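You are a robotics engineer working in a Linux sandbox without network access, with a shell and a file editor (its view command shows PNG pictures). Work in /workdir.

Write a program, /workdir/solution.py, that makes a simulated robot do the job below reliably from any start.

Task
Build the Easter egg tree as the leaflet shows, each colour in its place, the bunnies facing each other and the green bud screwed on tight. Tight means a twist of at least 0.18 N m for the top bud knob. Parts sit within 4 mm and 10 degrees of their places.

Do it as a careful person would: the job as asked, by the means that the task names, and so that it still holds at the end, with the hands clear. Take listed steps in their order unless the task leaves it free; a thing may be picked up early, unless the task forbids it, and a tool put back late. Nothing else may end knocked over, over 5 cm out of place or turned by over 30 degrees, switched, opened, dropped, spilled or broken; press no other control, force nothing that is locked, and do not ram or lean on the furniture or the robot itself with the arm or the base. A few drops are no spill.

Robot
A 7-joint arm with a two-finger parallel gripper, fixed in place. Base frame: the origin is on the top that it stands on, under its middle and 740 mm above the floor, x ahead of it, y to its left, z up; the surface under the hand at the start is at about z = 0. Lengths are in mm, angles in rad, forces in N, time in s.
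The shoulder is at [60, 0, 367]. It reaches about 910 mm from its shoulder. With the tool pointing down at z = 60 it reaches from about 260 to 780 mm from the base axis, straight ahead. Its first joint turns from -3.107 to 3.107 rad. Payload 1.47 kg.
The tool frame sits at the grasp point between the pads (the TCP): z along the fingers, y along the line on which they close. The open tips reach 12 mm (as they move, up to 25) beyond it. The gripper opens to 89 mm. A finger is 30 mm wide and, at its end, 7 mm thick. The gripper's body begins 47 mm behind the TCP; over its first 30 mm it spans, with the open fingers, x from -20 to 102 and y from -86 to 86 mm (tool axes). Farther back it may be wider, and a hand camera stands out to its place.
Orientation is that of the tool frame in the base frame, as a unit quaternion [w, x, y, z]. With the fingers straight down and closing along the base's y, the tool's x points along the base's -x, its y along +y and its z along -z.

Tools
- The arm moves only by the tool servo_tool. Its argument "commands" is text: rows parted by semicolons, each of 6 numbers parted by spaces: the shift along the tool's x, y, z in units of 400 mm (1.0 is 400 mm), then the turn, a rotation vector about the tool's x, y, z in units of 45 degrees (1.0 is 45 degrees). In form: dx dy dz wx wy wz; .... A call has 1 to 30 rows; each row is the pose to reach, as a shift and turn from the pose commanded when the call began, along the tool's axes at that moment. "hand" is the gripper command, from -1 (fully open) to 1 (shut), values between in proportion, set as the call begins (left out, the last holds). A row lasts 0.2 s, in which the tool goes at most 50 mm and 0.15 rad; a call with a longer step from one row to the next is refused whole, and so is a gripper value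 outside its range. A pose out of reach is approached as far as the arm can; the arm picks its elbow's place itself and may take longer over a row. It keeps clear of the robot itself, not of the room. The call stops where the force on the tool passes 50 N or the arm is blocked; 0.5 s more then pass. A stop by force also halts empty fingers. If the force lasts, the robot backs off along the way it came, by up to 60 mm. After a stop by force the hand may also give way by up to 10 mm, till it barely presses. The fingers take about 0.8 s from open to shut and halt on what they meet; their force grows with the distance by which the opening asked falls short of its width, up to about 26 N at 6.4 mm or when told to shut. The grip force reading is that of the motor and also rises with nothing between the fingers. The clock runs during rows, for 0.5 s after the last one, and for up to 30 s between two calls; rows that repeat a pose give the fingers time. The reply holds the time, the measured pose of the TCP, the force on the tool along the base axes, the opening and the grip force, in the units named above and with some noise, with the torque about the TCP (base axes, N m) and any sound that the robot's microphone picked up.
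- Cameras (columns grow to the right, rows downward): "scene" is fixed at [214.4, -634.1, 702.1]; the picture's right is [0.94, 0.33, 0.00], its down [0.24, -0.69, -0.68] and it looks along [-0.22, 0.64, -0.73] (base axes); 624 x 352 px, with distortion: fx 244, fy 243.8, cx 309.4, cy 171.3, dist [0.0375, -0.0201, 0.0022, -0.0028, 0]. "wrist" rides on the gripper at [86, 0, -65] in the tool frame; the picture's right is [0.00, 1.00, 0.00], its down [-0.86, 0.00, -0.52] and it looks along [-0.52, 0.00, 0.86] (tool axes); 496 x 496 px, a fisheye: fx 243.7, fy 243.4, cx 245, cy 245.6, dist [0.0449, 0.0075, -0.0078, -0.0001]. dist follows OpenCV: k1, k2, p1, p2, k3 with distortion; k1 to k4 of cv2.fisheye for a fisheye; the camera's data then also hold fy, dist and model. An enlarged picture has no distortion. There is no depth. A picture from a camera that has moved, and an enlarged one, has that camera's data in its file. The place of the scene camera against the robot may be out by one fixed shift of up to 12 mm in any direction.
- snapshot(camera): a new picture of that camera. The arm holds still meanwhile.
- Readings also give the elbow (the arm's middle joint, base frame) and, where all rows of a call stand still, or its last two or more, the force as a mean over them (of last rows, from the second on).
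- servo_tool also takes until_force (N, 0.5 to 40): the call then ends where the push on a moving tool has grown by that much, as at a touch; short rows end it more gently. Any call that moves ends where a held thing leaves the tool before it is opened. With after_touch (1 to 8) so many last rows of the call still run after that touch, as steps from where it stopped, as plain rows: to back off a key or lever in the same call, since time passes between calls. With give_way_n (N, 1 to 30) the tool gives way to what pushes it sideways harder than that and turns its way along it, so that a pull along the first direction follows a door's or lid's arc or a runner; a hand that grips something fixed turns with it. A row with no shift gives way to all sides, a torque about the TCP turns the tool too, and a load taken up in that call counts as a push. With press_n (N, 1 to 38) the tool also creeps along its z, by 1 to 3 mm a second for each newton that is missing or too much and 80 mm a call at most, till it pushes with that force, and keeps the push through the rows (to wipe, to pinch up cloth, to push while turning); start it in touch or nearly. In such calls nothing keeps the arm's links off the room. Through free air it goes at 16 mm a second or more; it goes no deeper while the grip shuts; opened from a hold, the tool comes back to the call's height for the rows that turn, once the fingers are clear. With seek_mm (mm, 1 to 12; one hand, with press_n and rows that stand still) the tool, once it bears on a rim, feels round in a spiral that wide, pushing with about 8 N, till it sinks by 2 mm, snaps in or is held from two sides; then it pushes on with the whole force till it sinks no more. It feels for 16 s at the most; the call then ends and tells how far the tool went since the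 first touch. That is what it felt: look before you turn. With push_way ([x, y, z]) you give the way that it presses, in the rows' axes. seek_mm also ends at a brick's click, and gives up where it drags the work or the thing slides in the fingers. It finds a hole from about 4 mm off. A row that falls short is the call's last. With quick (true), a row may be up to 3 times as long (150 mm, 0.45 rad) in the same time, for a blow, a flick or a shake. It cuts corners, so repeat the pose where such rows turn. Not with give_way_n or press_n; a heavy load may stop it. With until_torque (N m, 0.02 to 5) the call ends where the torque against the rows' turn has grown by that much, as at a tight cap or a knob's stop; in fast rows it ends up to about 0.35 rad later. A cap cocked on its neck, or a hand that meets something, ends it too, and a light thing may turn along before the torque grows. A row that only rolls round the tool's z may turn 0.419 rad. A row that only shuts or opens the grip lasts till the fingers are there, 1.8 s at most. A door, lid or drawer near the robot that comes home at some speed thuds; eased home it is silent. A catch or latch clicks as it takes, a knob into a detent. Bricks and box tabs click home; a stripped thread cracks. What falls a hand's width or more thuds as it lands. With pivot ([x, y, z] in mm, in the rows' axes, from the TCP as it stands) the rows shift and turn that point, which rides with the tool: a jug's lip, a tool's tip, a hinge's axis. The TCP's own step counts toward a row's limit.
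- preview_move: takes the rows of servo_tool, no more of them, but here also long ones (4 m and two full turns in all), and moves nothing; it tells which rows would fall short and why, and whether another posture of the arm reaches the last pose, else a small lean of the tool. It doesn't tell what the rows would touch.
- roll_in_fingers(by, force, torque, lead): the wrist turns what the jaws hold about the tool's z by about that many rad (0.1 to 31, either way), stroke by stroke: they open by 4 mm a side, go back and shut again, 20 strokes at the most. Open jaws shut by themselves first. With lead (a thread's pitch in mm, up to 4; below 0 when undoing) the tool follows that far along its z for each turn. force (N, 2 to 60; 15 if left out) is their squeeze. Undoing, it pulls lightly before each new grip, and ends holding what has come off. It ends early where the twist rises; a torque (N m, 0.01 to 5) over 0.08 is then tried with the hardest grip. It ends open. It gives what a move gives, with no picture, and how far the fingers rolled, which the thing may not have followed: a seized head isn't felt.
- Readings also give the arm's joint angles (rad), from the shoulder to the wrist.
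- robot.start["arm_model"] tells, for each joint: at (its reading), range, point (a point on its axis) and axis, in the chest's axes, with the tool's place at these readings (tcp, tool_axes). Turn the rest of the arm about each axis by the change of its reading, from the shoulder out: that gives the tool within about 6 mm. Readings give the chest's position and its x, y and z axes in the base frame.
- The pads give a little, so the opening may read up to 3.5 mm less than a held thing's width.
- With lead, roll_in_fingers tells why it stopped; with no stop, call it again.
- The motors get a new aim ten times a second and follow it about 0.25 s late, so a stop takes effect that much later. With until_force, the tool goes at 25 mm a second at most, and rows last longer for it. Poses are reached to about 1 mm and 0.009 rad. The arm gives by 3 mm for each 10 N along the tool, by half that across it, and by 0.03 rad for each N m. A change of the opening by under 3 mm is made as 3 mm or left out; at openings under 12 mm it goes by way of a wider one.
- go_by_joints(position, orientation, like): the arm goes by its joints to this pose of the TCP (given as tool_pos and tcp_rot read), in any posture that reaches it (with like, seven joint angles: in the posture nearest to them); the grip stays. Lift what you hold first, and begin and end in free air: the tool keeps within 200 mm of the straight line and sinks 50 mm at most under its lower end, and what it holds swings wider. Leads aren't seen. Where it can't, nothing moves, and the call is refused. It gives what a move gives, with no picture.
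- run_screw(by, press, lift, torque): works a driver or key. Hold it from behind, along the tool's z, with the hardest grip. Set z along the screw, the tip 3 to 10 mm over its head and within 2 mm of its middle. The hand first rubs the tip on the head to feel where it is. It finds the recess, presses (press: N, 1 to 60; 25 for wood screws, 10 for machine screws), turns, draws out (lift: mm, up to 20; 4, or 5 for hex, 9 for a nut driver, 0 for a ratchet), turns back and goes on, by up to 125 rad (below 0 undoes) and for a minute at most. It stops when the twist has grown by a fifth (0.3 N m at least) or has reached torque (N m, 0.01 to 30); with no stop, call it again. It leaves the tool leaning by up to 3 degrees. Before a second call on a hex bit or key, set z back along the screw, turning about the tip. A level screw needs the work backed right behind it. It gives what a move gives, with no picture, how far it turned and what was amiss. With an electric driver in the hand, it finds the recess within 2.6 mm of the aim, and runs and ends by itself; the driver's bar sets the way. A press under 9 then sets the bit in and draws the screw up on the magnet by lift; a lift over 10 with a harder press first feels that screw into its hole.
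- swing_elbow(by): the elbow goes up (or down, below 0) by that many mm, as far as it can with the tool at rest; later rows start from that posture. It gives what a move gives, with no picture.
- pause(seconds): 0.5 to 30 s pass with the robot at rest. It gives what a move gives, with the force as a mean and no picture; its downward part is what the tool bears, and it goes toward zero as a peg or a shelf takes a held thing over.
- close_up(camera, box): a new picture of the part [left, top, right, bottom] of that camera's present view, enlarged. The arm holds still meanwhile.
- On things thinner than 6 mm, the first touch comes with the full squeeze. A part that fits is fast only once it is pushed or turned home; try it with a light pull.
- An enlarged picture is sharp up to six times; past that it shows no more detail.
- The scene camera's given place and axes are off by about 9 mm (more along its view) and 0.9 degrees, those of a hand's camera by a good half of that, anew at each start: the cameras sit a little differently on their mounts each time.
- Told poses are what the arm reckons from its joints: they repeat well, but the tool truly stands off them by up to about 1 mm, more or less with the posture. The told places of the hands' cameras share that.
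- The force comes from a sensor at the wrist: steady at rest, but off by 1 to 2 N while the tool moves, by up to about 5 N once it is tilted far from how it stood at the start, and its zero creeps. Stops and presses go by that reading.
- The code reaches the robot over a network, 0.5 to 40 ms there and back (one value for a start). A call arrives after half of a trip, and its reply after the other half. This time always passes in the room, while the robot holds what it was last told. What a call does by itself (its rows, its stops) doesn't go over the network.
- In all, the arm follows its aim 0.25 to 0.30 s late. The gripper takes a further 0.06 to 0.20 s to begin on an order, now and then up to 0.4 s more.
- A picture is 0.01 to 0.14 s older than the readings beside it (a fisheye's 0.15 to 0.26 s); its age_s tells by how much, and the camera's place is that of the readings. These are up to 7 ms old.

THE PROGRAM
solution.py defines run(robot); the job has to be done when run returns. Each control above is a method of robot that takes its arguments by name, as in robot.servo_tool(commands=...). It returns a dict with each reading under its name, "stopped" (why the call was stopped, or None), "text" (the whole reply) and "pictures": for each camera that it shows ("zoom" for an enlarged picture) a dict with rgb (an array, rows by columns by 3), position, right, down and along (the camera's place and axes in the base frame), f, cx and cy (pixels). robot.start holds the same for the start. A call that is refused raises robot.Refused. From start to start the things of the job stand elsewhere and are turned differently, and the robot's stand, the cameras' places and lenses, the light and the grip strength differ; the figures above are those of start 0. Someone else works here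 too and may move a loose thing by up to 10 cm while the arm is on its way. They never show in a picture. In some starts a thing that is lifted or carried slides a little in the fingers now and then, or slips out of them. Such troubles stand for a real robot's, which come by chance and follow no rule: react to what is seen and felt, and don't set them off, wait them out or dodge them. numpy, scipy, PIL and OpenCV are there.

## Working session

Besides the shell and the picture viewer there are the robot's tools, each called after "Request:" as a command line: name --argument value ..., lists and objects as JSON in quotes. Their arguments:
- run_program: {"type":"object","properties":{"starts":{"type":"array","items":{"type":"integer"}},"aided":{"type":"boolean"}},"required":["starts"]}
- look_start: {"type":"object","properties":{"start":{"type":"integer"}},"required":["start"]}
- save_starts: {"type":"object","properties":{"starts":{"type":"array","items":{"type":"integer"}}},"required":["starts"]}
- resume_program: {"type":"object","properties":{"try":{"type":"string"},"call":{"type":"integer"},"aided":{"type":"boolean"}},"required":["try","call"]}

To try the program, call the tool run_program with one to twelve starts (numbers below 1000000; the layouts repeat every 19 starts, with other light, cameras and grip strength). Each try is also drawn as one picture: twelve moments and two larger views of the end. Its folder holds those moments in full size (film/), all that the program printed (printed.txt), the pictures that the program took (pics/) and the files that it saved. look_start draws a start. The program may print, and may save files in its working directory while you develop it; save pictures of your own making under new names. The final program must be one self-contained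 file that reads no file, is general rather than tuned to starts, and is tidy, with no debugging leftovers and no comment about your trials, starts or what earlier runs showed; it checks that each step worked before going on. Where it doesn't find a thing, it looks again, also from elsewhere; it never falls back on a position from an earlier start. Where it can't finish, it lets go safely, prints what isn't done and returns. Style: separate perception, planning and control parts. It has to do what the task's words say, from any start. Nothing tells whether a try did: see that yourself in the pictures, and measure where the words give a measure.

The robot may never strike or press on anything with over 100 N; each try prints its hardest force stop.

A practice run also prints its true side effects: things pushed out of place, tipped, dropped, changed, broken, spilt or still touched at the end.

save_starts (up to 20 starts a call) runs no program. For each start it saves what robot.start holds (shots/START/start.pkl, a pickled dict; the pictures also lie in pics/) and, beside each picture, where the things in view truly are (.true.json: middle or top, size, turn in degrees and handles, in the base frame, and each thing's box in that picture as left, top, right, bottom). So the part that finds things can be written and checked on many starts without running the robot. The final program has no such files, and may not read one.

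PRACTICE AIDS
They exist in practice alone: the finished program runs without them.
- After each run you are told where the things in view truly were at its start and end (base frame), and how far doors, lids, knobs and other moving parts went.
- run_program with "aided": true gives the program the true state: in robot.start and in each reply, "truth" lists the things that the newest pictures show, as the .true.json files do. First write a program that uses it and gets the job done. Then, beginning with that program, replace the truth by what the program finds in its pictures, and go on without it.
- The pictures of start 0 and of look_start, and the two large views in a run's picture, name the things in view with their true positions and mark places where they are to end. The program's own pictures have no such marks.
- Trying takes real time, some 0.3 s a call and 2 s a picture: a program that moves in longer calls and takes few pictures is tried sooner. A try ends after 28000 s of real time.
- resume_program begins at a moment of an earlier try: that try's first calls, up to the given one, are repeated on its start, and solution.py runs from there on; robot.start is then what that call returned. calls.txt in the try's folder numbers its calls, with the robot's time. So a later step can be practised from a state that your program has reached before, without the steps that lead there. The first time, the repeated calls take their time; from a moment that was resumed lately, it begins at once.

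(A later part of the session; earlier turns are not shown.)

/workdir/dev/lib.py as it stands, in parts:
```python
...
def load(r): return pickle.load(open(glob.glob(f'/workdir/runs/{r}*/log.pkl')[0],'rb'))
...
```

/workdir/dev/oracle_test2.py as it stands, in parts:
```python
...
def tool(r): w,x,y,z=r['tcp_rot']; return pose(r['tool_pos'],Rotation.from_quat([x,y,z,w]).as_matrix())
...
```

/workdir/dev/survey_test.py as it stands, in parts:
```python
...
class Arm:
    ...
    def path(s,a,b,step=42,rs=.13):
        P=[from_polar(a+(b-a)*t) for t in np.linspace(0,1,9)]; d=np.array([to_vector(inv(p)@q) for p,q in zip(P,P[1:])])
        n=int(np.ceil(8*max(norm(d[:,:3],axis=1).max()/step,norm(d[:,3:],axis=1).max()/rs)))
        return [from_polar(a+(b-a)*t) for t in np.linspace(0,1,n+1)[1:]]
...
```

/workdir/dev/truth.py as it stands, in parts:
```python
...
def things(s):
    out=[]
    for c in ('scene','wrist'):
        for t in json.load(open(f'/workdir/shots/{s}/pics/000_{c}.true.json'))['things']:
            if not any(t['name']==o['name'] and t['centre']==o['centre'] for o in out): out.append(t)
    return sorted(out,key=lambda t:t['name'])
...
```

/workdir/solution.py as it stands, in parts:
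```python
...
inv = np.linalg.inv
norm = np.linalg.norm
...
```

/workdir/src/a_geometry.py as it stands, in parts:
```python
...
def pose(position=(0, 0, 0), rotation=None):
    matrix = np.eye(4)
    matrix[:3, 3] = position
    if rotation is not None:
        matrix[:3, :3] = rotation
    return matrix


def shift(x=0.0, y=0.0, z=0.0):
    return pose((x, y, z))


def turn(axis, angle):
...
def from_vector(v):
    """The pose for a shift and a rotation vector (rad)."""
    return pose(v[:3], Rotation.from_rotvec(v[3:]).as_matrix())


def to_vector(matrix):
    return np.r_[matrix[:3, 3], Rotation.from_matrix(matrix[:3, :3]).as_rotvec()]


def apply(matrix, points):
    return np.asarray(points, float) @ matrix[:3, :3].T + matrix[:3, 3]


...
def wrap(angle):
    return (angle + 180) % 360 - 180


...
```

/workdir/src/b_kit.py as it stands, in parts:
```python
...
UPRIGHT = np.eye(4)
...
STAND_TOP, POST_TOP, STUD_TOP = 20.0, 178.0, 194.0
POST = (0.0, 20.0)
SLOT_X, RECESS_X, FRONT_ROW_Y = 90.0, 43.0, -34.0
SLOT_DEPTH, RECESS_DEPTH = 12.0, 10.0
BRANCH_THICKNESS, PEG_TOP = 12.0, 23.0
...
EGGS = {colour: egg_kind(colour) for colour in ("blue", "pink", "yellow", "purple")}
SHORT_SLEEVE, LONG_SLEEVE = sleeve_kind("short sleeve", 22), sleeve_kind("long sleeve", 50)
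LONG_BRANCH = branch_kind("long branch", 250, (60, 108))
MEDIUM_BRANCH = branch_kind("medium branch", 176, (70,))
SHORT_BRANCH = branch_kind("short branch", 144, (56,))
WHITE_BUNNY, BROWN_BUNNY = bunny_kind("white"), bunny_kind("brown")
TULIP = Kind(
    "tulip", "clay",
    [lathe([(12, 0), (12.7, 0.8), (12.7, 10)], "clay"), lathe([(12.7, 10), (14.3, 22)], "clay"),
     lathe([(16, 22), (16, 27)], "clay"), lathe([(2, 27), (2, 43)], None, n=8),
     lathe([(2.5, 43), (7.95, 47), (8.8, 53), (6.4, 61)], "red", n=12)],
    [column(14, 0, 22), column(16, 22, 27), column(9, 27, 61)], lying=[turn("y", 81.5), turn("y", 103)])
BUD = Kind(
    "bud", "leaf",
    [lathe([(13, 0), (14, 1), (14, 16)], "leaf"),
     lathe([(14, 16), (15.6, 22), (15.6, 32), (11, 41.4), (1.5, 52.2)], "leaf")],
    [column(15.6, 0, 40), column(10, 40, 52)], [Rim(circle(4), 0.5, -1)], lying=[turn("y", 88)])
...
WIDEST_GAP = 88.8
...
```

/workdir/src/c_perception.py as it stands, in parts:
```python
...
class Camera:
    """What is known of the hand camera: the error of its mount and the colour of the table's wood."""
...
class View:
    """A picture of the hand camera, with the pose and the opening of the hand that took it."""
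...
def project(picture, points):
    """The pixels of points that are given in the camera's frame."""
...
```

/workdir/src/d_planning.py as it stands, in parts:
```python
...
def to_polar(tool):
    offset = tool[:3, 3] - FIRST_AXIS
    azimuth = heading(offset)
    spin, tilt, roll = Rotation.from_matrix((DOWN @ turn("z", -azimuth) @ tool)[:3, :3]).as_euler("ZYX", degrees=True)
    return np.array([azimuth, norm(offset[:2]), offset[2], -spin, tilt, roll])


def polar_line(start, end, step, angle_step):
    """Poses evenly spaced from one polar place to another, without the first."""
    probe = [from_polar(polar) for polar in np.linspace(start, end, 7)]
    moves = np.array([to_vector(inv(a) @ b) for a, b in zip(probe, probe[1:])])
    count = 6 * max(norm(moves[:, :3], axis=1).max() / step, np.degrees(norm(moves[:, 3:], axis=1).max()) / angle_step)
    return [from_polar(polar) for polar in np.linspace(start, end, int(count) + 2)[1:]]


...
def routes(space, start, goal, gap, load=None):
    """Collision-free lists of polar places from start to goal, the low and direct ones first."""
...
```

```bash
cd /workdir && cat src/d_planning.py
```

```text
# ======================================================================================
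# Planning
# ======================================================================================

# ---- The arm ------------------------------------------------------------------------------------

DOWN = pose(rotation=np.diag([1.0, -1.0, -1.0]))
SHOULDER = np.array([60.0, 0.0, 367.0])
UPPER_ARM, FOREARM, WRIST_TO_TOOL = np.array([[52.5, 0, 293], [-77.5, 0, 342.5], [-76, 0, 247]])
JOINT_LIMITS = np.array([[-3.05, -2.02, -3.05, -0.05, -3.05, -1.65, -3.05], [3.05, 2.05, 3.05, 3.15, 3.05, 3.1, 3.05]])


def from_polar(polar):
    """The tool's pose for (azimuth, radius, height, spin, tilt, roll) about the arm's first axis.

    With no spin the camera is on the far side of the hand; with a tilt above 0 it is raised.
    """
    azimuth, radius, height, spin, tilt, roll = polar
    return (pose(FIRST_AXIS) @ turn("z", azimuth) @ shift(radius, 0, height)
            @ turn("z", spin) @ DOWN @ turn("y", tilt) @ turn("x", roll))


def to_polar(tool):
    offset = tool[:3, 3] - FIRST_AXIS
    azimuth = heading(offset)
    spin, tilt, roll = Rotation.from_matrix((DOWN @ turn("z", -azimuth) @ tool)[:3, :3]).as_euler("ZYX", degrees=True)
    return np.array([azimuth, norm(offset[:2]), offset[2], -spin, tilt, roll])


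def polar_line(start, end, step, angle_step):
    """Poses evenly spaced from one polar place to another, without the first."""
    probe = [from_polar(polar) for polar in np.linspace(start, end, 7)]
    moves = np.array([to_vector(inv(a) @ b) for a, b in zip(probe, probe[1:])])
    count = 6 * max(norm(moves[:, :3], axis=1).max() / step, np.degrees(norm(moves[:, 3:], axis=1).max()) / angle_step)
    return [from_polar(polar) for polar in np.linspace(start, end, int(count) + 2)[1:]]


def joint_turns(axis, angles):
    return Rotation.from_rotvec(np.multiply.outer(angles, np.eye(3)[axis])).as_matrix()


def postures(tool):
    """Joint angles (rad) that put the tool there, for a range of angles of the last joint."""
    last = np.linspace(-3, 3, 61)
    wrist = tool[:3, :3] @ np.diag([-1.0, -1.0, 1.0]) @ joint_turns(2, -last)
    reach = tool[:3, 3] - wrist @ WRIST_TO_TOOL - SHOULDER
    line, upper, fore = unit(reach), norm(UPPER_ARM), norm(FOREARM)
    bend = ((reach * reach).sum(1) - upper**2 - fore**2) / (2 * upper * fore)
    elbow = np.arccos(bend.clip(-1, 1)) + np.arctan2(*UPPER_ARM[::2]) - np.arctan2(*FOREARM[::2])
    span = UPPER_ARM + joint_turns(1, elbow) @ FOREARM
    lean = np.arctan2(span[:, 0], span[:, 2])
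    along = (line * wrist[:, :, 1]).sum(1)
    across = wrist[:, :, 1] - along[:, None] * line
    swivel = -along / np.tan(elbow - lean) / (norm(across, axis=1) + 1e-9)
    found = []
    for side in (1, -1):
        out = (swivel[:, None] * unit(across)
               + side * np.sqrt((1 - swivel**2).clip(0))[:, None] * np.cross(line, unit(across)))
        arm = np.stack([out, np.cross(line, out), line], -1) @ joint_turns(1, -lean)
        rest = (arm @ joint_turns(1, elbow)).transpose(0, 2, 1) @ wrist
        for sign in (1, -1):
            joints = np.c_[np.arctan2(sign * arm[:, 1, 2], sign * arm[:, 0, 2]), sign * np.arccos(arm[:, 2, 2].clip(-1, 1)),
                           np.arctan2(sign * arm[:, 2, 1], -sign * arm[:, 2, 0]), elbow,
                           np.arctan2(-rest[:, 0, 1], rest[:, 1, 1]), np.arctan2(-rest[:, 2, 0], rest[:, 2, 2]), last]
            found.append(joints[(abs(bend) < 1) & (abs(swivel) < 1)])
    joints = np.vstack(found)
    return joints[((joints > JOINT_LIMITS[0]) & (joints < JOINT_LIMITS[1])).all(1)]


def swivel(joints):
    """How far the elbow is swung out of the upright plane, as the joints show it."""
    return np.degrees(np.hypot(joints[..., 2], joints[..., 4] / 2))


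def likely_posture(tool):
    """The posture with the elbow most nearly up, or None if the tool's pose is out of reach."""
    joints = postures(tool)
    joints = joints[abs(wrap(np.degrees(joints[:, 0]) - heading(tool[:3, 3] - FIRST_AXIS))) < 110]
    return joints[swivel(joints).argmin()] if len(joints) else None


def link_balls(joints):
    """Balls (x, y, z, radius) along the forearm and the wrist."""
    turns = list(itertools.accumulate((joint_turns(2 - i % 2, angle) for i, angle in enumerate(joints)), np.matmul))
    elbow = SHOULDER + turns[2] @ UPPER_ARM
    wrist = elbow + turns[3] @ FOREARM
    flange = wrist + turns[5] @ (WRIST_TO_TOOL * [1, 0, 0])
    return np.r_[np.linspace([*elbow, 85], [*wrist, 65], 7), np.linspace([*wrist, 65], [*flange, 55], 3)]


# ---- Keeping clear ------------------------------------------------------------------------------


def box_balls(low, high, spacing, radius=0.0):
    """Balls spread over the faces of a box."""
    axes = [np.linspace(a, b, int(np.ceil(abs(b - a) / spacing)) + 1) for a, b in zip(low, high)]
    points = np.stack(np.meshgrid(*axes), -1).reshape(-1, 3)
    points = points[(np.isclose(points, low) | np.isclose(points, high)).any(1)]
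    return np.c_[points, np.full(len(points), radius)]


HOUSING_BALLS = np.vstack([
    box_balls((-19, -50, -49), (25, 50, -77), 13, 2), box_balls((-34, -48, -81), (34, 48, -145), 17, 4),
    box_balls((-52, -30, -84), (-36, 30, -114), 15, 3), np.linspace((90, 0, -78, 24), (38, 0, -125, 16), 5),
    np.linspace((0, 0, -165, 46), (0, 0, -250, 46), 4)])


@functools.lru_cache(maxsize=None)
def finger_balls(gap):
    inner, tip = gap / 2, fingertip(gap)
    knuckle = min(inner + 47, 84)
    bends = [(inner + 12, tip - 30), (inner + 22, tip - 38), (knuckle, tip - 62), (knuckle - 5, tip - 90)]
    link = np.vstack([np.linspace(a, b, 4) for a, b in zip(bends, bends[1:])])
    balls = np.vstack([box_balls((-13.5, inner + 2, tip - 2), (13.5, inner + 5, tip - 44), 6, 2),
                       box_balls((-14, inner + 11, tip - 22), (14, inner + 11, tip - 44), 9, 2),
                       [(x, y, z, 3) for x in (-16, 0, 16) for y, z in link]])
    return np.r_[balls, balls * [1, -1, 1, 1]]


def part_balls(kind):
    balls = []
    for piece in kind.blocks:
        radius = min(piece.half.min(), 8)
        local = box_balls(radius - piece.half, piece.half - radius, 12, radius)
        balls.append(np.c_[apply(piece.frame, local[:, :3]), local[:, 3]])
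    return np.vstack(balls)


def moved_balls(frame, balls):
    return np.c_[apply(frame, balls[:, :3]), balls[:, 3]]


class Obstacles:
    """Distances from balls to some things, and to the walls and furniture that stand round the table."""

    FAR, OPEN_RADIUS = 60.0, 420.0

    def __init__(self, things, table=None):
        blocks = [(thing.pose @ piece.frame, piece) for thing in things for piece in thing.kind.blocks]
        self.table = table
        self.centres = np.array([frame[:3, 3] for frame, _ in blocks])
        self.axes = np.array([frame[:3, :3] for frame, _ in blocks])
        self.halves = np.array([piece.half for _, piece in blocks])
        self.corners = np.array([piece.corner for _, piece in blocks])
        self.extents = np.einsum("bij,bj->bi", abs(self.axes), self.halves)

    def distances(self, balls):
        points, radii = balls[:, :3], balls[:, 3]
        low, high = (points - radii[:, None]).min(0) - self.FAR, (points + radii[:, None]).max(0) + self.FAR
        near = ((self.centres + self.extents > low) & (self.centres - self.extents < high)).all(1)
        nearest = np.full(len(balls), np.inf)
        if near.any():
            corners = self.corners[near, None]
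            out = abs((points - self.centres[near, None]) @ self.axes[near]) - self.halves[near, None]
            x, y, z = out[..., 0] + corners, out[..., 1] + corners, out[..., 2]
            side = np.hypot(x.clip(0), y.clip(0)) + np.maximum(x, y).clip(max=0) - corners
            nearest = (np.hypot(side.clip(0), z.clip(0)) + np.maximum(side, z).clip(max=0)).min(0)
        if self.table:
            within = self.OPEN_RADIUS - norm(points[:, :2] - FIRST_AXIS[:2], axis=1)
            nearest = np.minimum(nearest, np.maximum(self.table.margin(points) - 15, within))
        return np.minimum(nearest - radii, self.FAR)


class Space:
    """The room that the hand and the arm have among the things on the table."""

    def __init__(self, things, table):
        self.room, self.base = Obstacles(things, table), Obstacles([Thing(ROBOT_BASE, UPRIGHT)])

    def clearance(self, tool, gap, load=None, joints=None):
        """The least distance of the hand, its load (balls in the tool's frame) and the arm from anything."""
        fingers, housing = moved_balls(tool, finger_balls(round(gap))), moved_balls(tool, HOUSING_BALLS)
        hand = np.r_[fingers, housing]
        gaps = [self.room.distances(hand).min(), self.base.distances(hand).min() - 5,
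                (housing[:, 2] - housing[:, 3]).min(), (fingers[:, 2] - fingers[:, 3]).min() + 12]
        if load is not None:
            load = moved_balls(tool, load)
            gaps += [self.room.distances(load).min(), self.base.distances(load).min()]
        if joints is not None:
            links = link_balls(joints)
            gaps += [self.room.distances(links).min(), (links[:, 2] - links[:, 3]).min()]
        return min(gaps)

    def effort(self, tools, gap, least=2.0):
        """A cost for working at these poses of the tool, from tightness and awkward reach; None if it can't be."""
        spin = abs(to_polar(tools[0])[3])
        if spin > 166:
            return None
        tightest, strain = Obstacles.FAR, 0.0
        for i, tool in enumerate(tools):
            joints = None
            if i in (0, len(tools) - 1):
                joints = likely_posture(tool) if self.clearance(tool, gap) >= least else None
                if joints is None or swivel(joints) > 75:
                    return None
                strain = max(strain, (swivel(joints) / 28) ** 2 + max(0, 0.9 - joints[3]) * 4)
            tightest = min(tightest, self.clearance(tool, gap, joints=joints))
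            if tightest < least:
                return None
        return strain + (spin / 115) ** 4 + max(0, 11 - tightest) ** 2 / 10

    def free_spots(self, kind, near):
        """Roomy places on the table, within easy reach, where a part of that kind can be put down."""
        spots = np.array([from_polar((azimuth, radius, 0, 0, 0, 0))[:3, 3]
                          for azimuth in range(-110, 111, 5) for radius in range(280, 600, 30)])
        balls = np.c_[spots + [0, 0, 12], np.full(len(spots), kind.radius + 20)]
        room = np.minimum(self.room.distances(balls), self.room.table.margin(spots) - kind.radius - 60)
        chosen = []
        for i in np.argsort(norm(spots - near, axis=1) / 25 + abs(norm(spots - FIRST_AXIS, axis=1) - 400) / 25 - room):
            if room[i] > 0 and all(norm(spots[i] - other) > 70 for other in chosen) and len(chosen) < 4:
                chosen.append(spots[i])
        return chosen


# ---- Routes -------------------------------------------------------------------------------------


def routes(space, start, goal, gap, load=None):
    """Collision-free lists of polar places from start to goal, the low and direct ones first."""
    ends = [from_polar(start), from_polar(goal)]
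    end_room = [space.clearance(tool, gap, load) for tool in ends]

    def clear(places):
        for a, b in zip(places, places[1:]):
            for tool in polar_line(a, b, 22, 7):
                needed = min([22] + [room + 0.12 * norm(tool[:3, 3] - end[:3, 3]) for room, end in zip(end_room, ends)])
                joints = likely_posture(tool)
                if joints is None or space.clearance(tool, gap, load, joints) < needed - 2.5:
                    return False
        return True

    def raised(polar, height, radii=(0, 1e3)):
        return np.r_[polar[0], np.clip(polar[1], *radii), max(polar[2], height), polar[3:]]

    if clear([start, goal]):
        yield [goal]
    for height, radii, lift in itertools.product((110, 170, 240, 300, 360, 420), ((240, 650), (320, 450), (330, 340)), (1e3, 40, 0)):
        places = [start, raised(start, min(height, start[2] + lift)), raised(start, height, radii),
                  raised(goal, height, radii), raised(goal, min(height, goal[2] + lift)), goal]
        places = [start] + [b for a, b in zip(places, places[1:]) if abs(b - a).max() > 1]
        if clear(places):
            yield places[1:]


def viewpoint(target, distance, spin, tilt):
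    """The pose of the tool from which the camera looks straight at the target."""
    tool = from_polar((heading(target - FIRST_AXIS), 0, 0, spin, tilt, 0))
    tool[:3, 3] = target - tool[:3, :3] @ apply(CAMERA_MOUNT, (0, 0, distance))
    return tool


# ---- Grasps -------------------------------------------------------------------------------------


@dataclass(eq=False)
class Hold:
    """A place to hold a part: its middle, the turn of the closing line from y, and how low fingers may come."""

    point: tuple
    width: float
    floor: float
    turn: float = 0.0
    cost: float = 0.0
    pad_x: float = 0.0


def holds(kind):
    if kind in EGGS.values():
        return [Hold((0, 0, 16.5), 32.2, 2.5)]
    if kind is TULIP:
        return [Hold((0, 0, 24.5), 32, RECESS_DEPTH + 2.5)]
    if kind is BUD:
        return [Hold((0, 0, 27), 31.2, 3)]
    if kind is SHORT_SLEEVE:
        return [Hold((0, 0, 15), 27.5, 2)]
    if kind is LONG_SLEEVE:
        return [Hold((0, 0, 30), 27.5, 3), Hold((0, 0, 38), 27.5, 3, cost=0.4, pad_x=-6)]
    if kind in (WHITE_BUNNY, BROWN_BUNNY):
        return [Hold((3, 0, 36), 14, SLOT_DEPTH + 3), Hold((4.7, 0, 66), 19.7, 53, turn=90, cost=6)]
    length = np.ptp(kind.points[:, 0])
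    return [Hold((x, 0, 7.5), 28, 1.8, cost=abs(x) / 40) for x in (0, 25, 40, 55, 70, 85) if x < length / 2 - 20]


def pad_point(hold, rooms):
    """Where on the pad the hold goes: well inside it, with the fingers off the ground. rooms: (tilt, height) pairs."""
    tip = fingertip(hold.width)
    options = sorted(itertools.product((0, -3, 3, -6, 6, -9, 9, -11, 11), (12, 10, 8, 6.5, 5, 4)),
                     key=lambda option: (option[0] - hold.pad_x) ** 2 / 2 + (12 - option[1]) ** 2)
    for x, depth in options:
        slopes = [(np.sin(np.radians(tilt)), np.cos(np.radians(tilt)), room) for tilt, room in rooms]
        if all((depth - 2) * cos + 13.5 * abs(sin) + x * sin + 2 <= room for sin, cos, room in slopes):
            return x, tip - depth
    return None


@dataclass(eq=False)
class Transfer:
    """A way to move a part: the tool's pose in the part's frame, the poses of the part, and the way in and out."""

    cost: float
    part: Thing
    hold: Hold
    grasp: np.ndarray
    start: np.ndarray
    goal: np.ndarray
    way_out: np.ndarray
    opening: float


def same_poses(kind, frame):
    """The poses in which a part of that kind looks the same; a round part that lies keeps its y level."""
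    period = kind.period or (15 if frame[2, 2] > 0.9 else 360)
    return [frame @ turn("z", angle) for angle in np.arange(0, 360, period)]


def transfers(space, part, goals, rise, straight=False):
    """All ways to take a part and lower it by rise onto one of the goals, the best first.

    With straight, the tool's axis has to be the part's axis.
    """
    kind, itself, found = part.kind, Obstacles([part]), []
    tilts = [0] if straight else range(-45, 76, 10) if not part.upright else (-45, -40, -35, -25, -12, 0, 12, 25, 38, 50, 62)
    flips = (0,) if part.upright and not kind.period else (0, 180)
    for hold, flip, tilt in itertools.product(holds(kind), flips, tilts):
        aim = shift(*hold.point) @ turn("z", hold.turn + flip) @ DOWN @ turn("y", tilt)
        starts = [start for start in same_poses(kind, part.pose) if abs((start @ aim)[2, 1]) < 0.2]
        if not starts:
            continue
        first = starts[0] @ aim
        first_tilt = np.degrees(np.arctan2(first[2, 0], -first[2, 2]))
        ground = apply(part.pose, kind.points)[:, 2].min()
        pad = pad_point(hold, [(tilt, hold.point[2] - hold.floor), (first_tilt, first[2, 3] - ground - 1.8)])
        if pad is None or not -50 < first_tilt < 80:
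            continue
        grasp = aim @ shift(-pad[0], 0, -pad[1])
        if itself.distances(moved_balls(starts[0] @ grasp, HOUSING_BALLS)).min() < 3:
            continue
        heights = np.linspace(0, rise, int(rise / 20) + 2)
        places = [(space.effort([shift(0, 0, h) @ goal @ grasp for h in heights], hold.width + 8), goal) for goal in goals]
        places = sorted((place for place in places if place[0] is not None), key=lambda place: place[0])
        picks = sorted(ways_in(space, starts, grasp, hold.width), key=lambda pick: pick[0]) if places else []
        own = hold.cost + ((tilt - 12) / 35) ** 2 + (fingertip(hold.width) - pad[1] < 6) * 0.5
        found += [Transfer(own + pick[0] + place[0], part, hold, grasp, pick[1], place[1], *pick[2:])
                  for pick in picks[:3] for place in places[:3]]
    return sorted(found, key=lambda transfer: transfer.cost)


def ways_in(space, starts, grasp, width):
    """For each pose of the part that can be taken: (cost, that pose, the way out, the fingers' opening)."""
    for start in starts:
        tool = start @ grasp
        overhung = space.base.distances(np.array([[*start[:2, 3], 86, 0]]))[0] < 45
        for extra, cost in ((13, 0), (7, 1.5)):
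            way = unit(np.array([0, 0, 1]) - tool[:3, 2] * (4 if overhung else 0.5))
            effort = space.effort([pose(way * d) @ tool for d in (0, 15, 35, HOVER)], width + extra)
            if effort is not None:
                yield effort + cost, start, way, width + extra
                break


HOVER = 65.0
```

```bash
cd /workdir && cat dev/lib.py dev/t_det.py dev/survey_test.py dev/t_plan.py dev/truth.py dev/view.py
```

```text
import glob,pickle,sys,time
sys.path.insert(0,'/workdir/dev')
for f in sorted(glob.glob('/workdir/src/[a-f]_*.py')): exec(compile(open(f).read(),f,'exec'))
from view import out
np.set_printoptions(precision=2,suppress=True,linewidth=170)
PAL=np.array([[200,170,120],[255,140,0],[110,50,20],[230,100,60],[255,0,0],[255,255,255],[120,200,100],[0,110,0],[60,120,255],[150,60,220],[255,130,190],[255,255,0],[0,0,0]],float)
def classes(v): return (v.shares(v.image)@PAL).astype(np.uint8)
def load(r): return pickle.load(open(glob.glob(f'/workdir/runs/{r}*/log.pkl')[0],'rb'))
def draw(v,things,around=()):
    im=v.picture['rgb'].copy()
    for t in things:
        o=[a for a in around if a is not t]+([] if t.kind.name=='fingers' else [Thing(fingers_kind(v.gap),UPRIGHT,True)])
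        for pc,X,u,n in outline_samples(v,t,o,5):
            for p in u: cv2.circle(im,tuple((p*16).astype(int)),10,(0,255,255),-1,cv2.LINE_AA,4)
    return im
def vec(T): v=to_vector(T); v[3:]=np.degrees(v[3:]); return v
exec(open('/workdir/dev/lib.py').read())
from truth import things as truth
ims=[]
for r in sys.argv[1:]:
    s=int(r.split('start')[1])%19; L=load(r); cam=Camera(); S=[l for l in L if l['tag'] in('survey','out')]; cam.wood=wood_colour([l['pic']['rgb'] for l in S]); t0=time.time()
    V=[View(cam,l['pic'],l['gap']) for l in S]; F=[View(cam,l['pic'],l['gap']) for l in L if l['tag']=='finger']
    base=Thing(ROBOT_BASE,UPRIGHT); E=[Evidence(v,[base]) for v in V]
    tb=find_table(E); print(r,'table',tb.frame[:2,3],heading(tb.frame[:2,0]),tb.half*2,time.time()-t0)
    E=[Evidence(v,[base],tb) for v in V]; st=find_large(E,STAND); lf=find_large(E,LEAFLET); print('stand',vec(st.pose),'leaf',vec(lf.pose),time.time()-t0)
    opts=[]
    for a in (0,180):
        g=Guess(Thing(STAND,st.pose@turn('z',a)),[8,8,1,.1,.1,3]); cam.error=np.eye(4)
        fit([g],V,[base],(12,8,5,3,2),[6,6,6,.5,.5,.5]); opts.append((g.support,g.thing,cam.error))
    print([round(o[0],2) for o in opts]); _,st,cam.error=max(opts,key=lambda o:o[0]); print(vec(st.pose),vec(cam.error),time.time()-t0)
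    G=[Guess(Thing(fingers_kind(v.gap),UPRIGHT,True),[.6,.1,.6,.2,.3,.2],views=[v]) for v in F]+[Guess(st,[8,8,1,.1,.1,3],views=V)]
    fit(G,V+F,[base],(8,5,3,2,1,.6),[6,6,6,.5,.5,.5]); print(np.array([g.support for g in G]),vec(st.pose),vec(cam.error),time.time()-t0)
    tb=find_table([Evidence(v,[base]) for v in V]); print(tb.frame[:2,3],heading(tb.frame[:2,0]),tb.half*2,tb.half-abs(apply(inv(tb.frame),[60,0,0])[:2]),tb.half+abs(apply(inv(tb.frame),[60,0,0])[:2])); g=Guess(lf,[15,15,.5,.1,.1,4]); fit([g],V,[base,st],(20,10,5,3)); print('leaf',vec(lf.pose),g.support); E=[Evidence(v,[base,lf,st],tb) for v in V]
    P=find_parts(E,[x.kind for x in leaflet_steps()],lambda c:0); T=truth(s); print(len(P),time.time()-t0)
    o=[]
    for p in P:
        t=min(T,key=lambda t:norm(np.array(t['centre'][:2])-p.centre[:2])); d=p.centre[:2]-t['centre'][:2]
        o.append(p.kind.name[:9]+('' if p.upright else '(L)')+(' %.0f,%.0f'%tuple(d)+(' y%.0f'%((heading(p.pose[:2,0])-t['yaw']+90)%p.kind.period-90) if p.kind.period else '') if norm(d)<20 else ''))
    print('; '.join(o))
    ims+=[draw(V[i],P+[st,lf],P+[st,base,lf]) for i in (5,7)]
out(ims,4,'a',400)
import pickle
AXIS=np.array([60.,0,0]); DOWN=pose(rotation=np.diag([1.,-1,-1]))
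def from_polar(c):
    az,r,z,spin,tilt,roll=c
    return pose(AXIS)@turn('z',az)@shift(r,0,z)@turn('z',spin)@DOWN@turn('y',tilt)@turn('x',roll)
def to_polar(T):
    d=T[:3,3]-AXIS; az=heading(d)
    s,t,r=Rotation.from_matrix((DOWN@turn('z',-az)@T)[:3,:3]).as_euler('ZYX',degrees=True)
    return np.array([az,norm(d[:2]),d[2],-s,t,r])
class Arm:
    def __init__(s,robot): s.robot=robot; s.log=[]; s.note(robot.start)
    def note(s,r):
        s.last=r; w,x,y,z=r['tcp_rot']; s.T=pose(r['tool_pos'],Rotation.from_quat([x,y,z,w]).as_matrix()); s.q=np.array(r['joint angles']); return r
    def polar(s):
        c=to_polar(s.T); g=-np.degrees(s.q[6]); c[3]=g+wrap(c[3]-g); return c
    def text(s,poses): return ';'.join(' '.join('%.6f'%v for v in to_vector(inv(s.T)@P)/([400]*3+[np.pi/4]*3)) for P in poses)
    def path(s,a,b,step=42,rs=.13):
        P=[from_polar(a+(b-a)*t) for t in np.linspace(0,1,9)]; d=np.array([to_vector(inv(p)@q) for p,q in zip(P,P[1:])])
        n=int(np.ceil(8*max(norm(d[:,:3],axis=1).max()/step,norm(d[:,3:],axis=1).max()/rs)))
        return [from_polar(a+(b-a)*t) for t in np.linspace(0,1,n+1)[1:]]
    def go(s,c,**kw):
        P=s.path(s.polar(),np.array(c,float)); P.append(P[-1])
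        for i in range(0,len(P),22):
            r=s.note(s.robot.servo_tool(commands=s.text(P[i:i+22]),**kw))
            if r['stopped']: print('stopped',r['stopped']); break
    def keep(s,tag,r,k): s.log.append(dict(tag=tag,pic=r["pictures"][k],T=s.T,q=s.q,gap=s.last["finger_gap"]))
    def snap(s,tag): s.keep(tag,s.robot.snapshot(camera='wrist'),'wrist')
    def zoom(s,tag,box): s.keep(tag,s.robot.close_up(camera='wrist',box=box),'zoom')
def run(robot):
    a=Arm(robot); c=a.polar(); c[2]=400; a.go(c); c[1]=300; a.go(c)
    for az in np.linspace(-100,100,6)*(-1 if c[0]>0 else 1):
        a.go([az,280,400,0,31,0]); a.snap('survey'); a.zoom('out',[115,20,375,280])
    q=a.q
    a.go([0,330,230,0,-5,0]); 
    for h in (-1,-.1,.7):
        a.note(robot.servo_tool(commands='0 0 0 0 0 0;0 0 0 0 0 0;0 0 0 0 0 0;0 0 0 0 0 0',hand=h)); g=a.last['finger_gap']; o=int(g*1.12+10)
        for sg in (-1,1): a.zoom('finger',[245+sg*o-75,245,245+sg*o+75,395])
    print(q.round(2)); pickle.dump(a.log,open('log.pkl','wb'))
exec(open('/workdir/dev/lib.py').read())
from truth import things as truth
KN={'long branch':LONG_BRANCH,'medium branch':MEDIUM_BRANCH,'short branch':SHORT_BRANCH,'long trunk sleeve':LONG_SLEEVE,'short trunk sleeve':SHORT_SLEEVE,'painted egg':EGGS['blue'],'wooden bunny':WHITE_BUNNY,'potted wooden tulip':TULIP,'tree stand':STAND}
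for s in map(int,sys.argv[1:]):
    T=[Thing(KN[t['name']],shift(*t['centre'][:2])@turn('z',t['yaw'])) for t in truth(s)]; st=[t for t in T if t.kind is STAND][0]; T.remove(st)
    table=Table(shift(300,100),np.array([800,900])); built=[]; o=[]; t0=time.time()
    for step in leaflet_steps():
        k=EGGS['blue'] if 'egg' in step.kind.name else step.kind; c=[t for t in T if t.kind is k]; part=c[0] if c else Thing(k,shift(60,-620))
        if c: T.remove(part)
        seat=st.pose@step.seat; post=norm(step.seat[:2,3]-POST)<1
        tr=transfers(Space(T+built+[st],table),part,same_poses(k,seat),STUD_TOP+25-seat[2,3] if post else 45,k is BUD)
        if tr:
            x=tr[0]; a,b=to_polar(x.start@x.grasp),to_polar(x.goal@x.grasp); o.append('%s:%.1f t%.0f%s'%(step.kind.name[0]+step.kind.name.split()[-1][:2],x.cost,b[4],' d%d'%x.hold.point[0] if k.period else ''))
        else: o.append(step.kind.name+' NONE')
        built.append(Thing(k,seat))
    print(s,'%.0fs'%(time.time()-t0),', '.join(o))
import json,pickle,numpy as np
def things(s):
    out=[]
    for c in ('scene','wrist'):
        for t in json.load(open(f'/workdir/shots/{s}/pics/000_{c}.true.json'))['things']:
            if not any(t['name']==o['name'] and t['centre']==o['centre'] for o in out): out.append(t)
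    return sorted(out,key=lambda t:t['name'])
if __name__=='__main__':
    for s in range(19):
        st=pickle.load(open(f'/workdir/shots/{s}/start.pkl','rb'))
        print('==',s,st['tool_pos'],st['tcp_rot'],st['chest position'],st['pictures']['scene']['position'],st['pictures']['scene']['f'],st['pictures']['wrist']['f'],st['pictures']['wrist']['rgb'].shape)
        d={}
        for t in things(s): d.setdefault(t['name'],[]).append((int(t['centre'][0]),int(t['centre'][1]),int(t['yaw'])))
        print('   ',d)
    sz={}
    for s in range(19):
        for t in things(s): sz.setdefault(t['name'],set()).add(tuple(t['size']+t['foot_top_z']))
    print(sz)
import pickle,cv2,numpy as np,sys
def mont(L,c,size=None,labels=None):
    if size: L=[cv2.resize(i,(size,int(size*i.shape[0]/i.shape[1])),interpolation=cv2.INTER_AREA if size<i.shape[1] else cv2.INTER_CUBIC) for i in L]
    h=max(i.shape[0] for i in L); w=max(i.shape[1] for i in L)
    L=[np.pad(i,((0,h-i.shape[0]),(0,w-i.shape[1]),(0,0))).copy() for i in L]
    if labels:
        for i,l in zip(L,labels): cv2.putText(i,str(l),(3,14),0,.5,(255,255,0),1)
    L=L+[np.zeros_like(L[0])]*((-len(L))%c)
    return np.vstack([np.hstack(L[i:i+c]) for i in range(0,len(L),c)])
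def out(L,c,name='a',size=None,labels=None): cv2.imwrite(f'/workdir/tmp/{name}.png',mont(L,c,size,labels)[...,::-1])
```

View /workdir/start0/pics/000_scene.png

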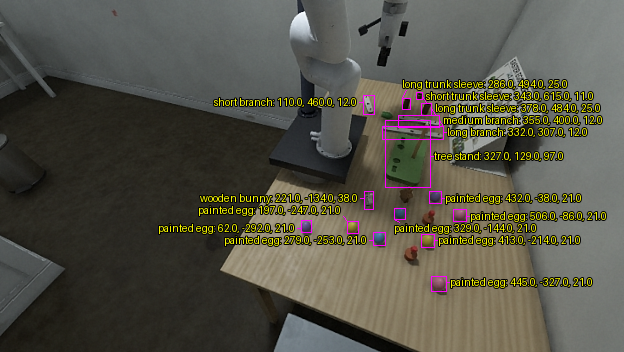

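View /workdir/start0/pics/000_wrist.png

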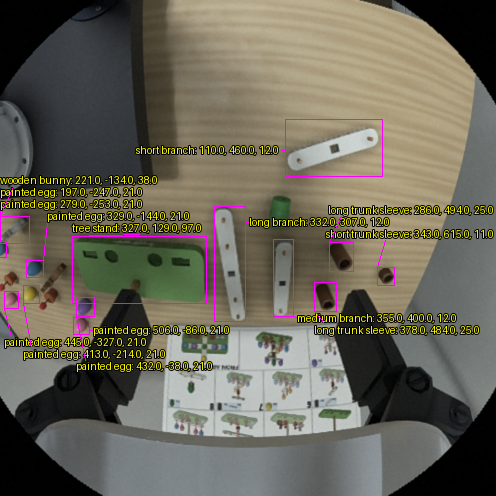

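```bash
cd /workdir && df -h . | tail -1 && du -sh runs && ls runs | tr '\n' ' ' && ls runs/011_start0 runs/011_start0/pics | head -30 && head -5 runs/011_start0/calls.txt | cut -c1-200 && cat runs/011_start0/pics/$(ls runs/011_start0/pics | grep zoom.json | head -1) && python3 - <<'E'
import pickle,sys,numpy as np
sys.path.insert(0,'dev')
from truth import things
for s in range(19):
    st=pickle.load(open(f'shots/{s}/start.pkl','rb')); T=things(s); p=np.array([t['centre'][:2] for t in T])-[60,0]
    az=np.degrees(np.arctan2(p[:,1],p[:,0])); r=np.hypot(*p.T); S=[t for t in T if 'stand' in t['name']][0]
    print(s,np.round(st['tool_pos']),st['tcp_rot'],'az %.0f..%.0f r %.0f..%.0f'%(az.min(),az.max(),r.min(),r.max()),S['centre'][:2],S['yaw'])
print(sys.version)
E
```

```text
/dev/vda        252G  1.8G   80G   3% /
371M	runs
002_start1 003_start3 004_start8 005_start3 006_start8 007_start8 008_start5 009_start0 009_start1 009_start12 009_start17 009_start4 009_start7 010_start17 011_start0 011_start1 011_start12 011_start4 012_start8 013_start7 runs/011_start0:
calls.txt
film
film.png
log.pkl
pics
printed.txt
solution.py

runs/011_start0/pics:
000_scene.json
000_scene.png
000_wrist.json
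000_wrist.png
005_wrist.json
005_wrist.png
006_zoom.json
006_zoom.png
008_wrist.json
008_wrist.png
009_zoom.json
009_zoom.png
011_wrist.json
011_wrist.png
012_zoom.json
012_zoom.png
015_wrist.json
015_wrist.png
016_zoom.json
016_zoom.png
1 1.3 s servo_tool
2 2.3 s servo_tool
3 5.4 s servo_tool
4 5.4 s snapshot
5 5.5 s close_up
{"position": [4.4, 316.7, 500.0], "right": [0.9851, 0.1719, -0.0007], "down": [0.1719, -0.9851, 0.0041], "along": [-0.0, -0.0042, -1.0], "f": 303.9, "cx": 247.8, "cy": 439.7, "age_s": 0.236}0 [146. 330. 296.] [0.0, 0.001, 1.0, 0.0] az -90..84 r 209..677 [327.0, 129.0] -94.0
1 [ 286. -305.  300.] [0.001, 0.001, 1.0, 0.0] az -112..43 r 232..586 [277.0, -117.0] -141.0
2 [ 414. -189.  302.] [0.0, 0.0, 1.0, 0.0] az -89..48 r 159..765 [295.0, 84.0] -6.0
3 [448. 256. 289.] [0.0, 0.0, 1.0, 0.0] az -70..83 r 192..527 [249.0, 32.0] -78.0
4 [ 296. -234.  352.] [0.0, 0.001, 1.0, 0.0] az -118..20 r 151..557 [214.0, -162.0] -135.0
5 [294. 308. 292.] [0.0, 0.0, 1.0, -0.001] az -60..96 r 183..598 [281.0, 113.0] -96.0
6 [ 370. -257.  283.] [0.0, 0.0, 1.0, -0.001] az -88..71 r 155..612 [288.0, 30.0] -102.0
7 [462.  18. 278.] [0.0, 0.0, 1.0, 0.0] az -53..91 r 107..607 [343.0, 124.0] -87.0
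8 [410.  -5. 354.] [-0.001, 0.0, 1.0, 0.0] az -32..84 r 176..771 [257.0, 323.0] -90.0
9 [ 82. 486. 327.] [0.0, 0.001, 1.0, 0.0] az -73..93 r 142..673 [278.0, 195.0] -123.0
10 [445. 246. 282.] [0.001, 0.0, 1.0, 0.001] az -87..87 r 210..638 [241.0, -106.0] -89.0
11 [255. 464. 281.] [0.0, 0.0, 1.0, 0.001] az -81..89 r 255..675 [292.0, 107.0] -89.0
12 [356. 132. 327.] [0.0, 0.0, 1.0, 0.0] az -89..86 r 193..551 [249.0, 41.0] 87.0
13 [492. 207. 272.] [0.0, 0.001, 1.0, 0.0] az -81..87 r 211..639 [264.0, -55.0] -95.0
14 [238. 468. 281.] [0.0, 0.0, 1.0, 0.0] az -73..96 r 130..728 [222.0, 204.0] -112.0
15 [452. 100. 341.] [0.0, 0.001, 1.0, 0.0] az -78..76 r 192..642 [468.0, 38.0] 12.0
16 [ 269. -443.  315.] [0.0, 0.001, 1.0, -0.001] az -85..88 r 160..618 [250.0, -102.0] -108.0
17 [463.  -2. 266.] [0.0, 0.001, 1.0, 0.0] az -75..74 r 188..625 [229.0, 123.0] -90.0
18 [453.  95. 332.] [0.0, 0.001, 1.0, -0.001] az -74..98 r 198..554 [258.0, 5.0] -79.0
3.13.15 (main, Aug  5 2026, 12:25:43) [GCC 15.3.0]
```

```bash
cd /workdir && python3 - <<'E'
import re
p='src/d_planning.py'; s=open(p).read()
s=s.replace("\n\nHOVER = 65.0\n","")
s=s.replace("# ---- Grasps -------------------------------------------------------------------------------------\n\n",
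"# ---- Grasps -------------------------------------------------------------------------------------\n\nHOVER = 65.0  # how far from a part the hand stops to look at it\n\n")
open(p,'w').write(s)
p='src/b_kit.py'; s=open(p).read()
i=s.index("@dataclass(eq=False)\nclass Step:")
s=s[:i]+'''@dataclass(eq=False)
class Step:
    """One part of the leaflet: its place in the stand's frame, how far it slides in, and the step that it rests on."""

    kind: Kind
    seat: np.ndarray
    depth: float
    support: "Step" = None

    @property
    def on_post(self):
        return np.allclose(self.seat[:2, 3], POST)


def leaflet_steps():
    steps = [Step(TULIP, shift(side * RECESS_X, FRONT_ROW_Y, STAND_TOP - RECESS_DEPTH), RECESS_DEPTH) for side in (-1, 1)]
    steps += [Step(kind, shift(side * SLOT_X, FRONT_ROW_Y, STAND_TOP - SLOT_DEPTH) @ turn("z", 90 + 90 * side), SLOT_DEPTH)
              for kind, side in ((WHITE_BUNNY, -1), (BROWN_BUNNY, 1))]
    height = STAND_TOP
    tiers = [(SHORT_SLEEVE, LONG_BRANCH, 0, {"pink": 60, "blue": 108}),
             (LONG_SLEEVE, MEDIUM_BRANCH, 90, {"yellow": 70}), (LONG_SLEEVE, SHORT_BRANCH, 0, {"purple": 56})]
    for sleeve, kind, angle, eggs in tiers:
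        steps.append(Step(sleeve, shift(*POST, height), STUD_TOP - height))
        height += np.ptp(sleeve.points[:, 2])
        branch = Step(kind, shift(*POST, height) @ turn("z", angle), STUD_TOP - height)
        steps.append(branch)
        height += BRANCH_THICKNESS
        if kind is SHORT_BRANCH:
            steps.append(Step(BUD, shift(*POST, height), STUD_TOP - height))
        steps += [Step(EGGS[colour], branch.seat @ shift(side * x, 0, BRANCH_THICKNESS), PEG_TOP - BRANCH_THICKNESS, branch)
                  for colour, x in eggs.items() for side in (-1, 1)]
    return steps
'''
open(p,'w').write(s)
E
cat > src/e_control.py <<'E'


# ======================================================================================
# Control
# ======================================================================================


class Trouble(Exception):
    """A move or a check went otherwise than planned."""


class Arm:
    """Moves the hand and takes its pictures. tool is the hand's pose, in the frame that the pictures are told in."""

    ROWS_A_CALL = 20

    def __init__(self, robot):
        self.robot, self.camera = robot, Camera()
        self.offset = np.zeros(3)
        self.read(robot.start)
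        self.lens = self.wide_view().picture

    def read(self, reply):
        w, x, y, z = reply["tcp_rot"]
        self.told = np.array(reply["tool_pos"], float)
        self.tool = pose(self.told + self.offset, Rotation.from_quat([x, y, z, w]).as_matrix())
        self.last_joint = np.degrees(reply["joint angles"][6])
        self.gap, self.force = reply["finger_gap"], np.array(reply["contact_force"], float)
        return reply

    @property
    def polar(self):
        polar = to_polar(self.tool)
        polar[3] = wrap(polar[3] + self.last_joint) - self.last_joint
        return polar

    # ---- Pictures -------------------------------------------------------------------------------

    def note_view(self, picture):
        view = View(self.camera, picture, self.gap)
        self.tool, self.offset = view.tool, view.tool[:3, 3] - self.told
        return view

    def wide_view(self):
        return self.note_view(self.robot.snapshot(camera="wrist")["pictures"]["wrist"])

    def enlarged_view(self, centre, half):
        size = np.array(self.lens["rgb"].shape[1::-1])
        centre = np.clip(centre, half + 1, size - half - 1)
        box = [int(value) for value in np.r_[centre - half, centre + half]]
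        return self.note_view(self.robot.close_up(camera="wrist", box=box)["pictures"]["zoom"])

    def view_of(self, points, margin=6):
        """An enlarged view that takes in these points of the base frame."""
        local = apply(inv(self.tool @ self.camera.mount), points)
        pixels = project(self.lens, np.vstack([local + sign * margin * axis for sign in (-1, 1) for axis in np.eye(3)[:2]]))
        return self.enlarged_view((pixels.min(0) + pixels.max(0)) / 2, np.clip(np.ptp(pixels, axis=0).max() / 2, 42, 120))

    # ---- Moves ----------------------------------------------------------------------------------

    @staticmethod
    def rows(moves):
        units = np.r_[[400] * 3, [np.pi / 4] * 3]
        return ";".join(" ".join(f"{value:.6f}" for value in to_vector(move) / units) for move in moves)

    def servo(self, moves, **options):
        """Runs moves that are given in the tool's frame; returns why the call was stopped, if it was."""
        try:
            return self.read(self.robot.servo_tool(commands=self.rows(moves), **options))["stopped"]
        except self.robot.Refused as refusal:
            raise Trouble(f"a move was refused: {refusal}") from refusal

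    def follow(self, tools, **options):
        """Goes through poses in free air and comes to rest at the last."""
        for first in range(0, len(tools), self.ROWS_A_CALL):
            part = tools[first:first + self.ROWS_A_CALL]
            stopped = self.servo([inv(self.tool) @ tool for tool in part + part[-1:] * 2], **options)
            if stopped:
                raise Trouble(f"a move was stopped: {stopped}")
            if norm(self.tool[:3, 3] - part[-1][:3, 3]) > 6:
                raise Trouble("a move fell short")

    def line_to(self, tool, step=12.0, **options):
        change = to_vector(inv(self.tool) @ tool)
        count = int(max(norm(change[:3]) / step, norm(change[3:]) / 0.06)) + 1
        self.follow([self.tool @ from_vector(change * (i + 1) / count) for i in range(count)], **options)

    def settle_at(self, tool):
        """Goes the short way to a pose and corrects what it misses it by."""
        self.line_to(tool, 6)
        if norm(self.tool[:3, 3] - tool[:3, 3]) > 0.25:
            self.line_to(tool)

    def sweep(self, places):
        self.follow([tool for a, b in itertools.pairwise([self.polar, *places]) for tool in polar_line(a, b, 32, 7)])

    def can_follow(self, places, then=()):
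        """Whether the arm can go through these polar places and then through those poses."""
        tools = [tool for a, b in itertools.pairwise([self.polar, *places]) for tool in polar_line(a, b, 160, 40)]
        try:
            reply = self.robot.preview_move(commands=self.rows([inv(self.tool) @ tool for tool in [*tools, *then]]))
        except self.robot.Refused:
            return False
        return "would fall short" not in reply

    def travel(self, space, tool, load=None, then=()):
        """Goes to a pose on a free route, after which the poses of then are within reach."""
        for places in itertools.islice(routes(space, self.polar, to_polar(tool), self.gap, load), 8):
            if self.can_follow(places, then):
                return self.sweep(places)
        raise Trouble("there is no free route")

    def feel(self, way, steps, force):
        """Goes along a way of the base frame in these steps till something resists; returns whether it did."""
        along = self.tool[:3, :3].T @ way
        for first in range(0, len(steps), 28):
            distances = np.cumsum(steps[first:first + 28])
            if self.servo([pose(along * distance) for distance in distances], until_force=force):
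                return True
        return False

    def set_gap(self, gap):
        self.servo([UPRIGHT] * 3, hand=float(np.clip(1 - 2 * gap / WIDEST_GAP, -1, 1)))
E
grep -n "stopped\|text" runs/011_start0/printed.txt | head -3; python3 - <<'E'
import pickle
st=pickle.load(open('/workdir/shots/0/start.pkl','rb')); print(st.keys()); print(st['text'][:600] if 'text' in st else '')
E
```

```text
dict_keys(['stopped', 'text', 'clock', 'tool_pos', 'tcp_rot', 'contact_force', 'ft_torque', 'finger_gap', 'grip_force', 'joint angles', 'elbow', 'chest position', 'chest axes', 'pictures', 'arm_model'])
clock: 0.0
tool_pos: [146.0, 329.7, 296.1]
tcp_rot: [0.0, 0.001, 1.0, 0.0]
contact_force: [0.0, 0.0, 0.0]
ft_torque: [0.0, 0.0, 0.0]
finger_gap: 88.9
grip_force: 0.0
joint angles: [1.199, -0.408, 0.11, 2.529, 0.051, 1.019, -1.868]
elbow: [30.0, -62.0, 656.9]
chest position: [0.1, -0.0, 366.9]
chest axes: [[1.0, -0.0004, 0.0], [0.0004, 1.0, 0.0], [0.0, 0.0, 1.0]]
```

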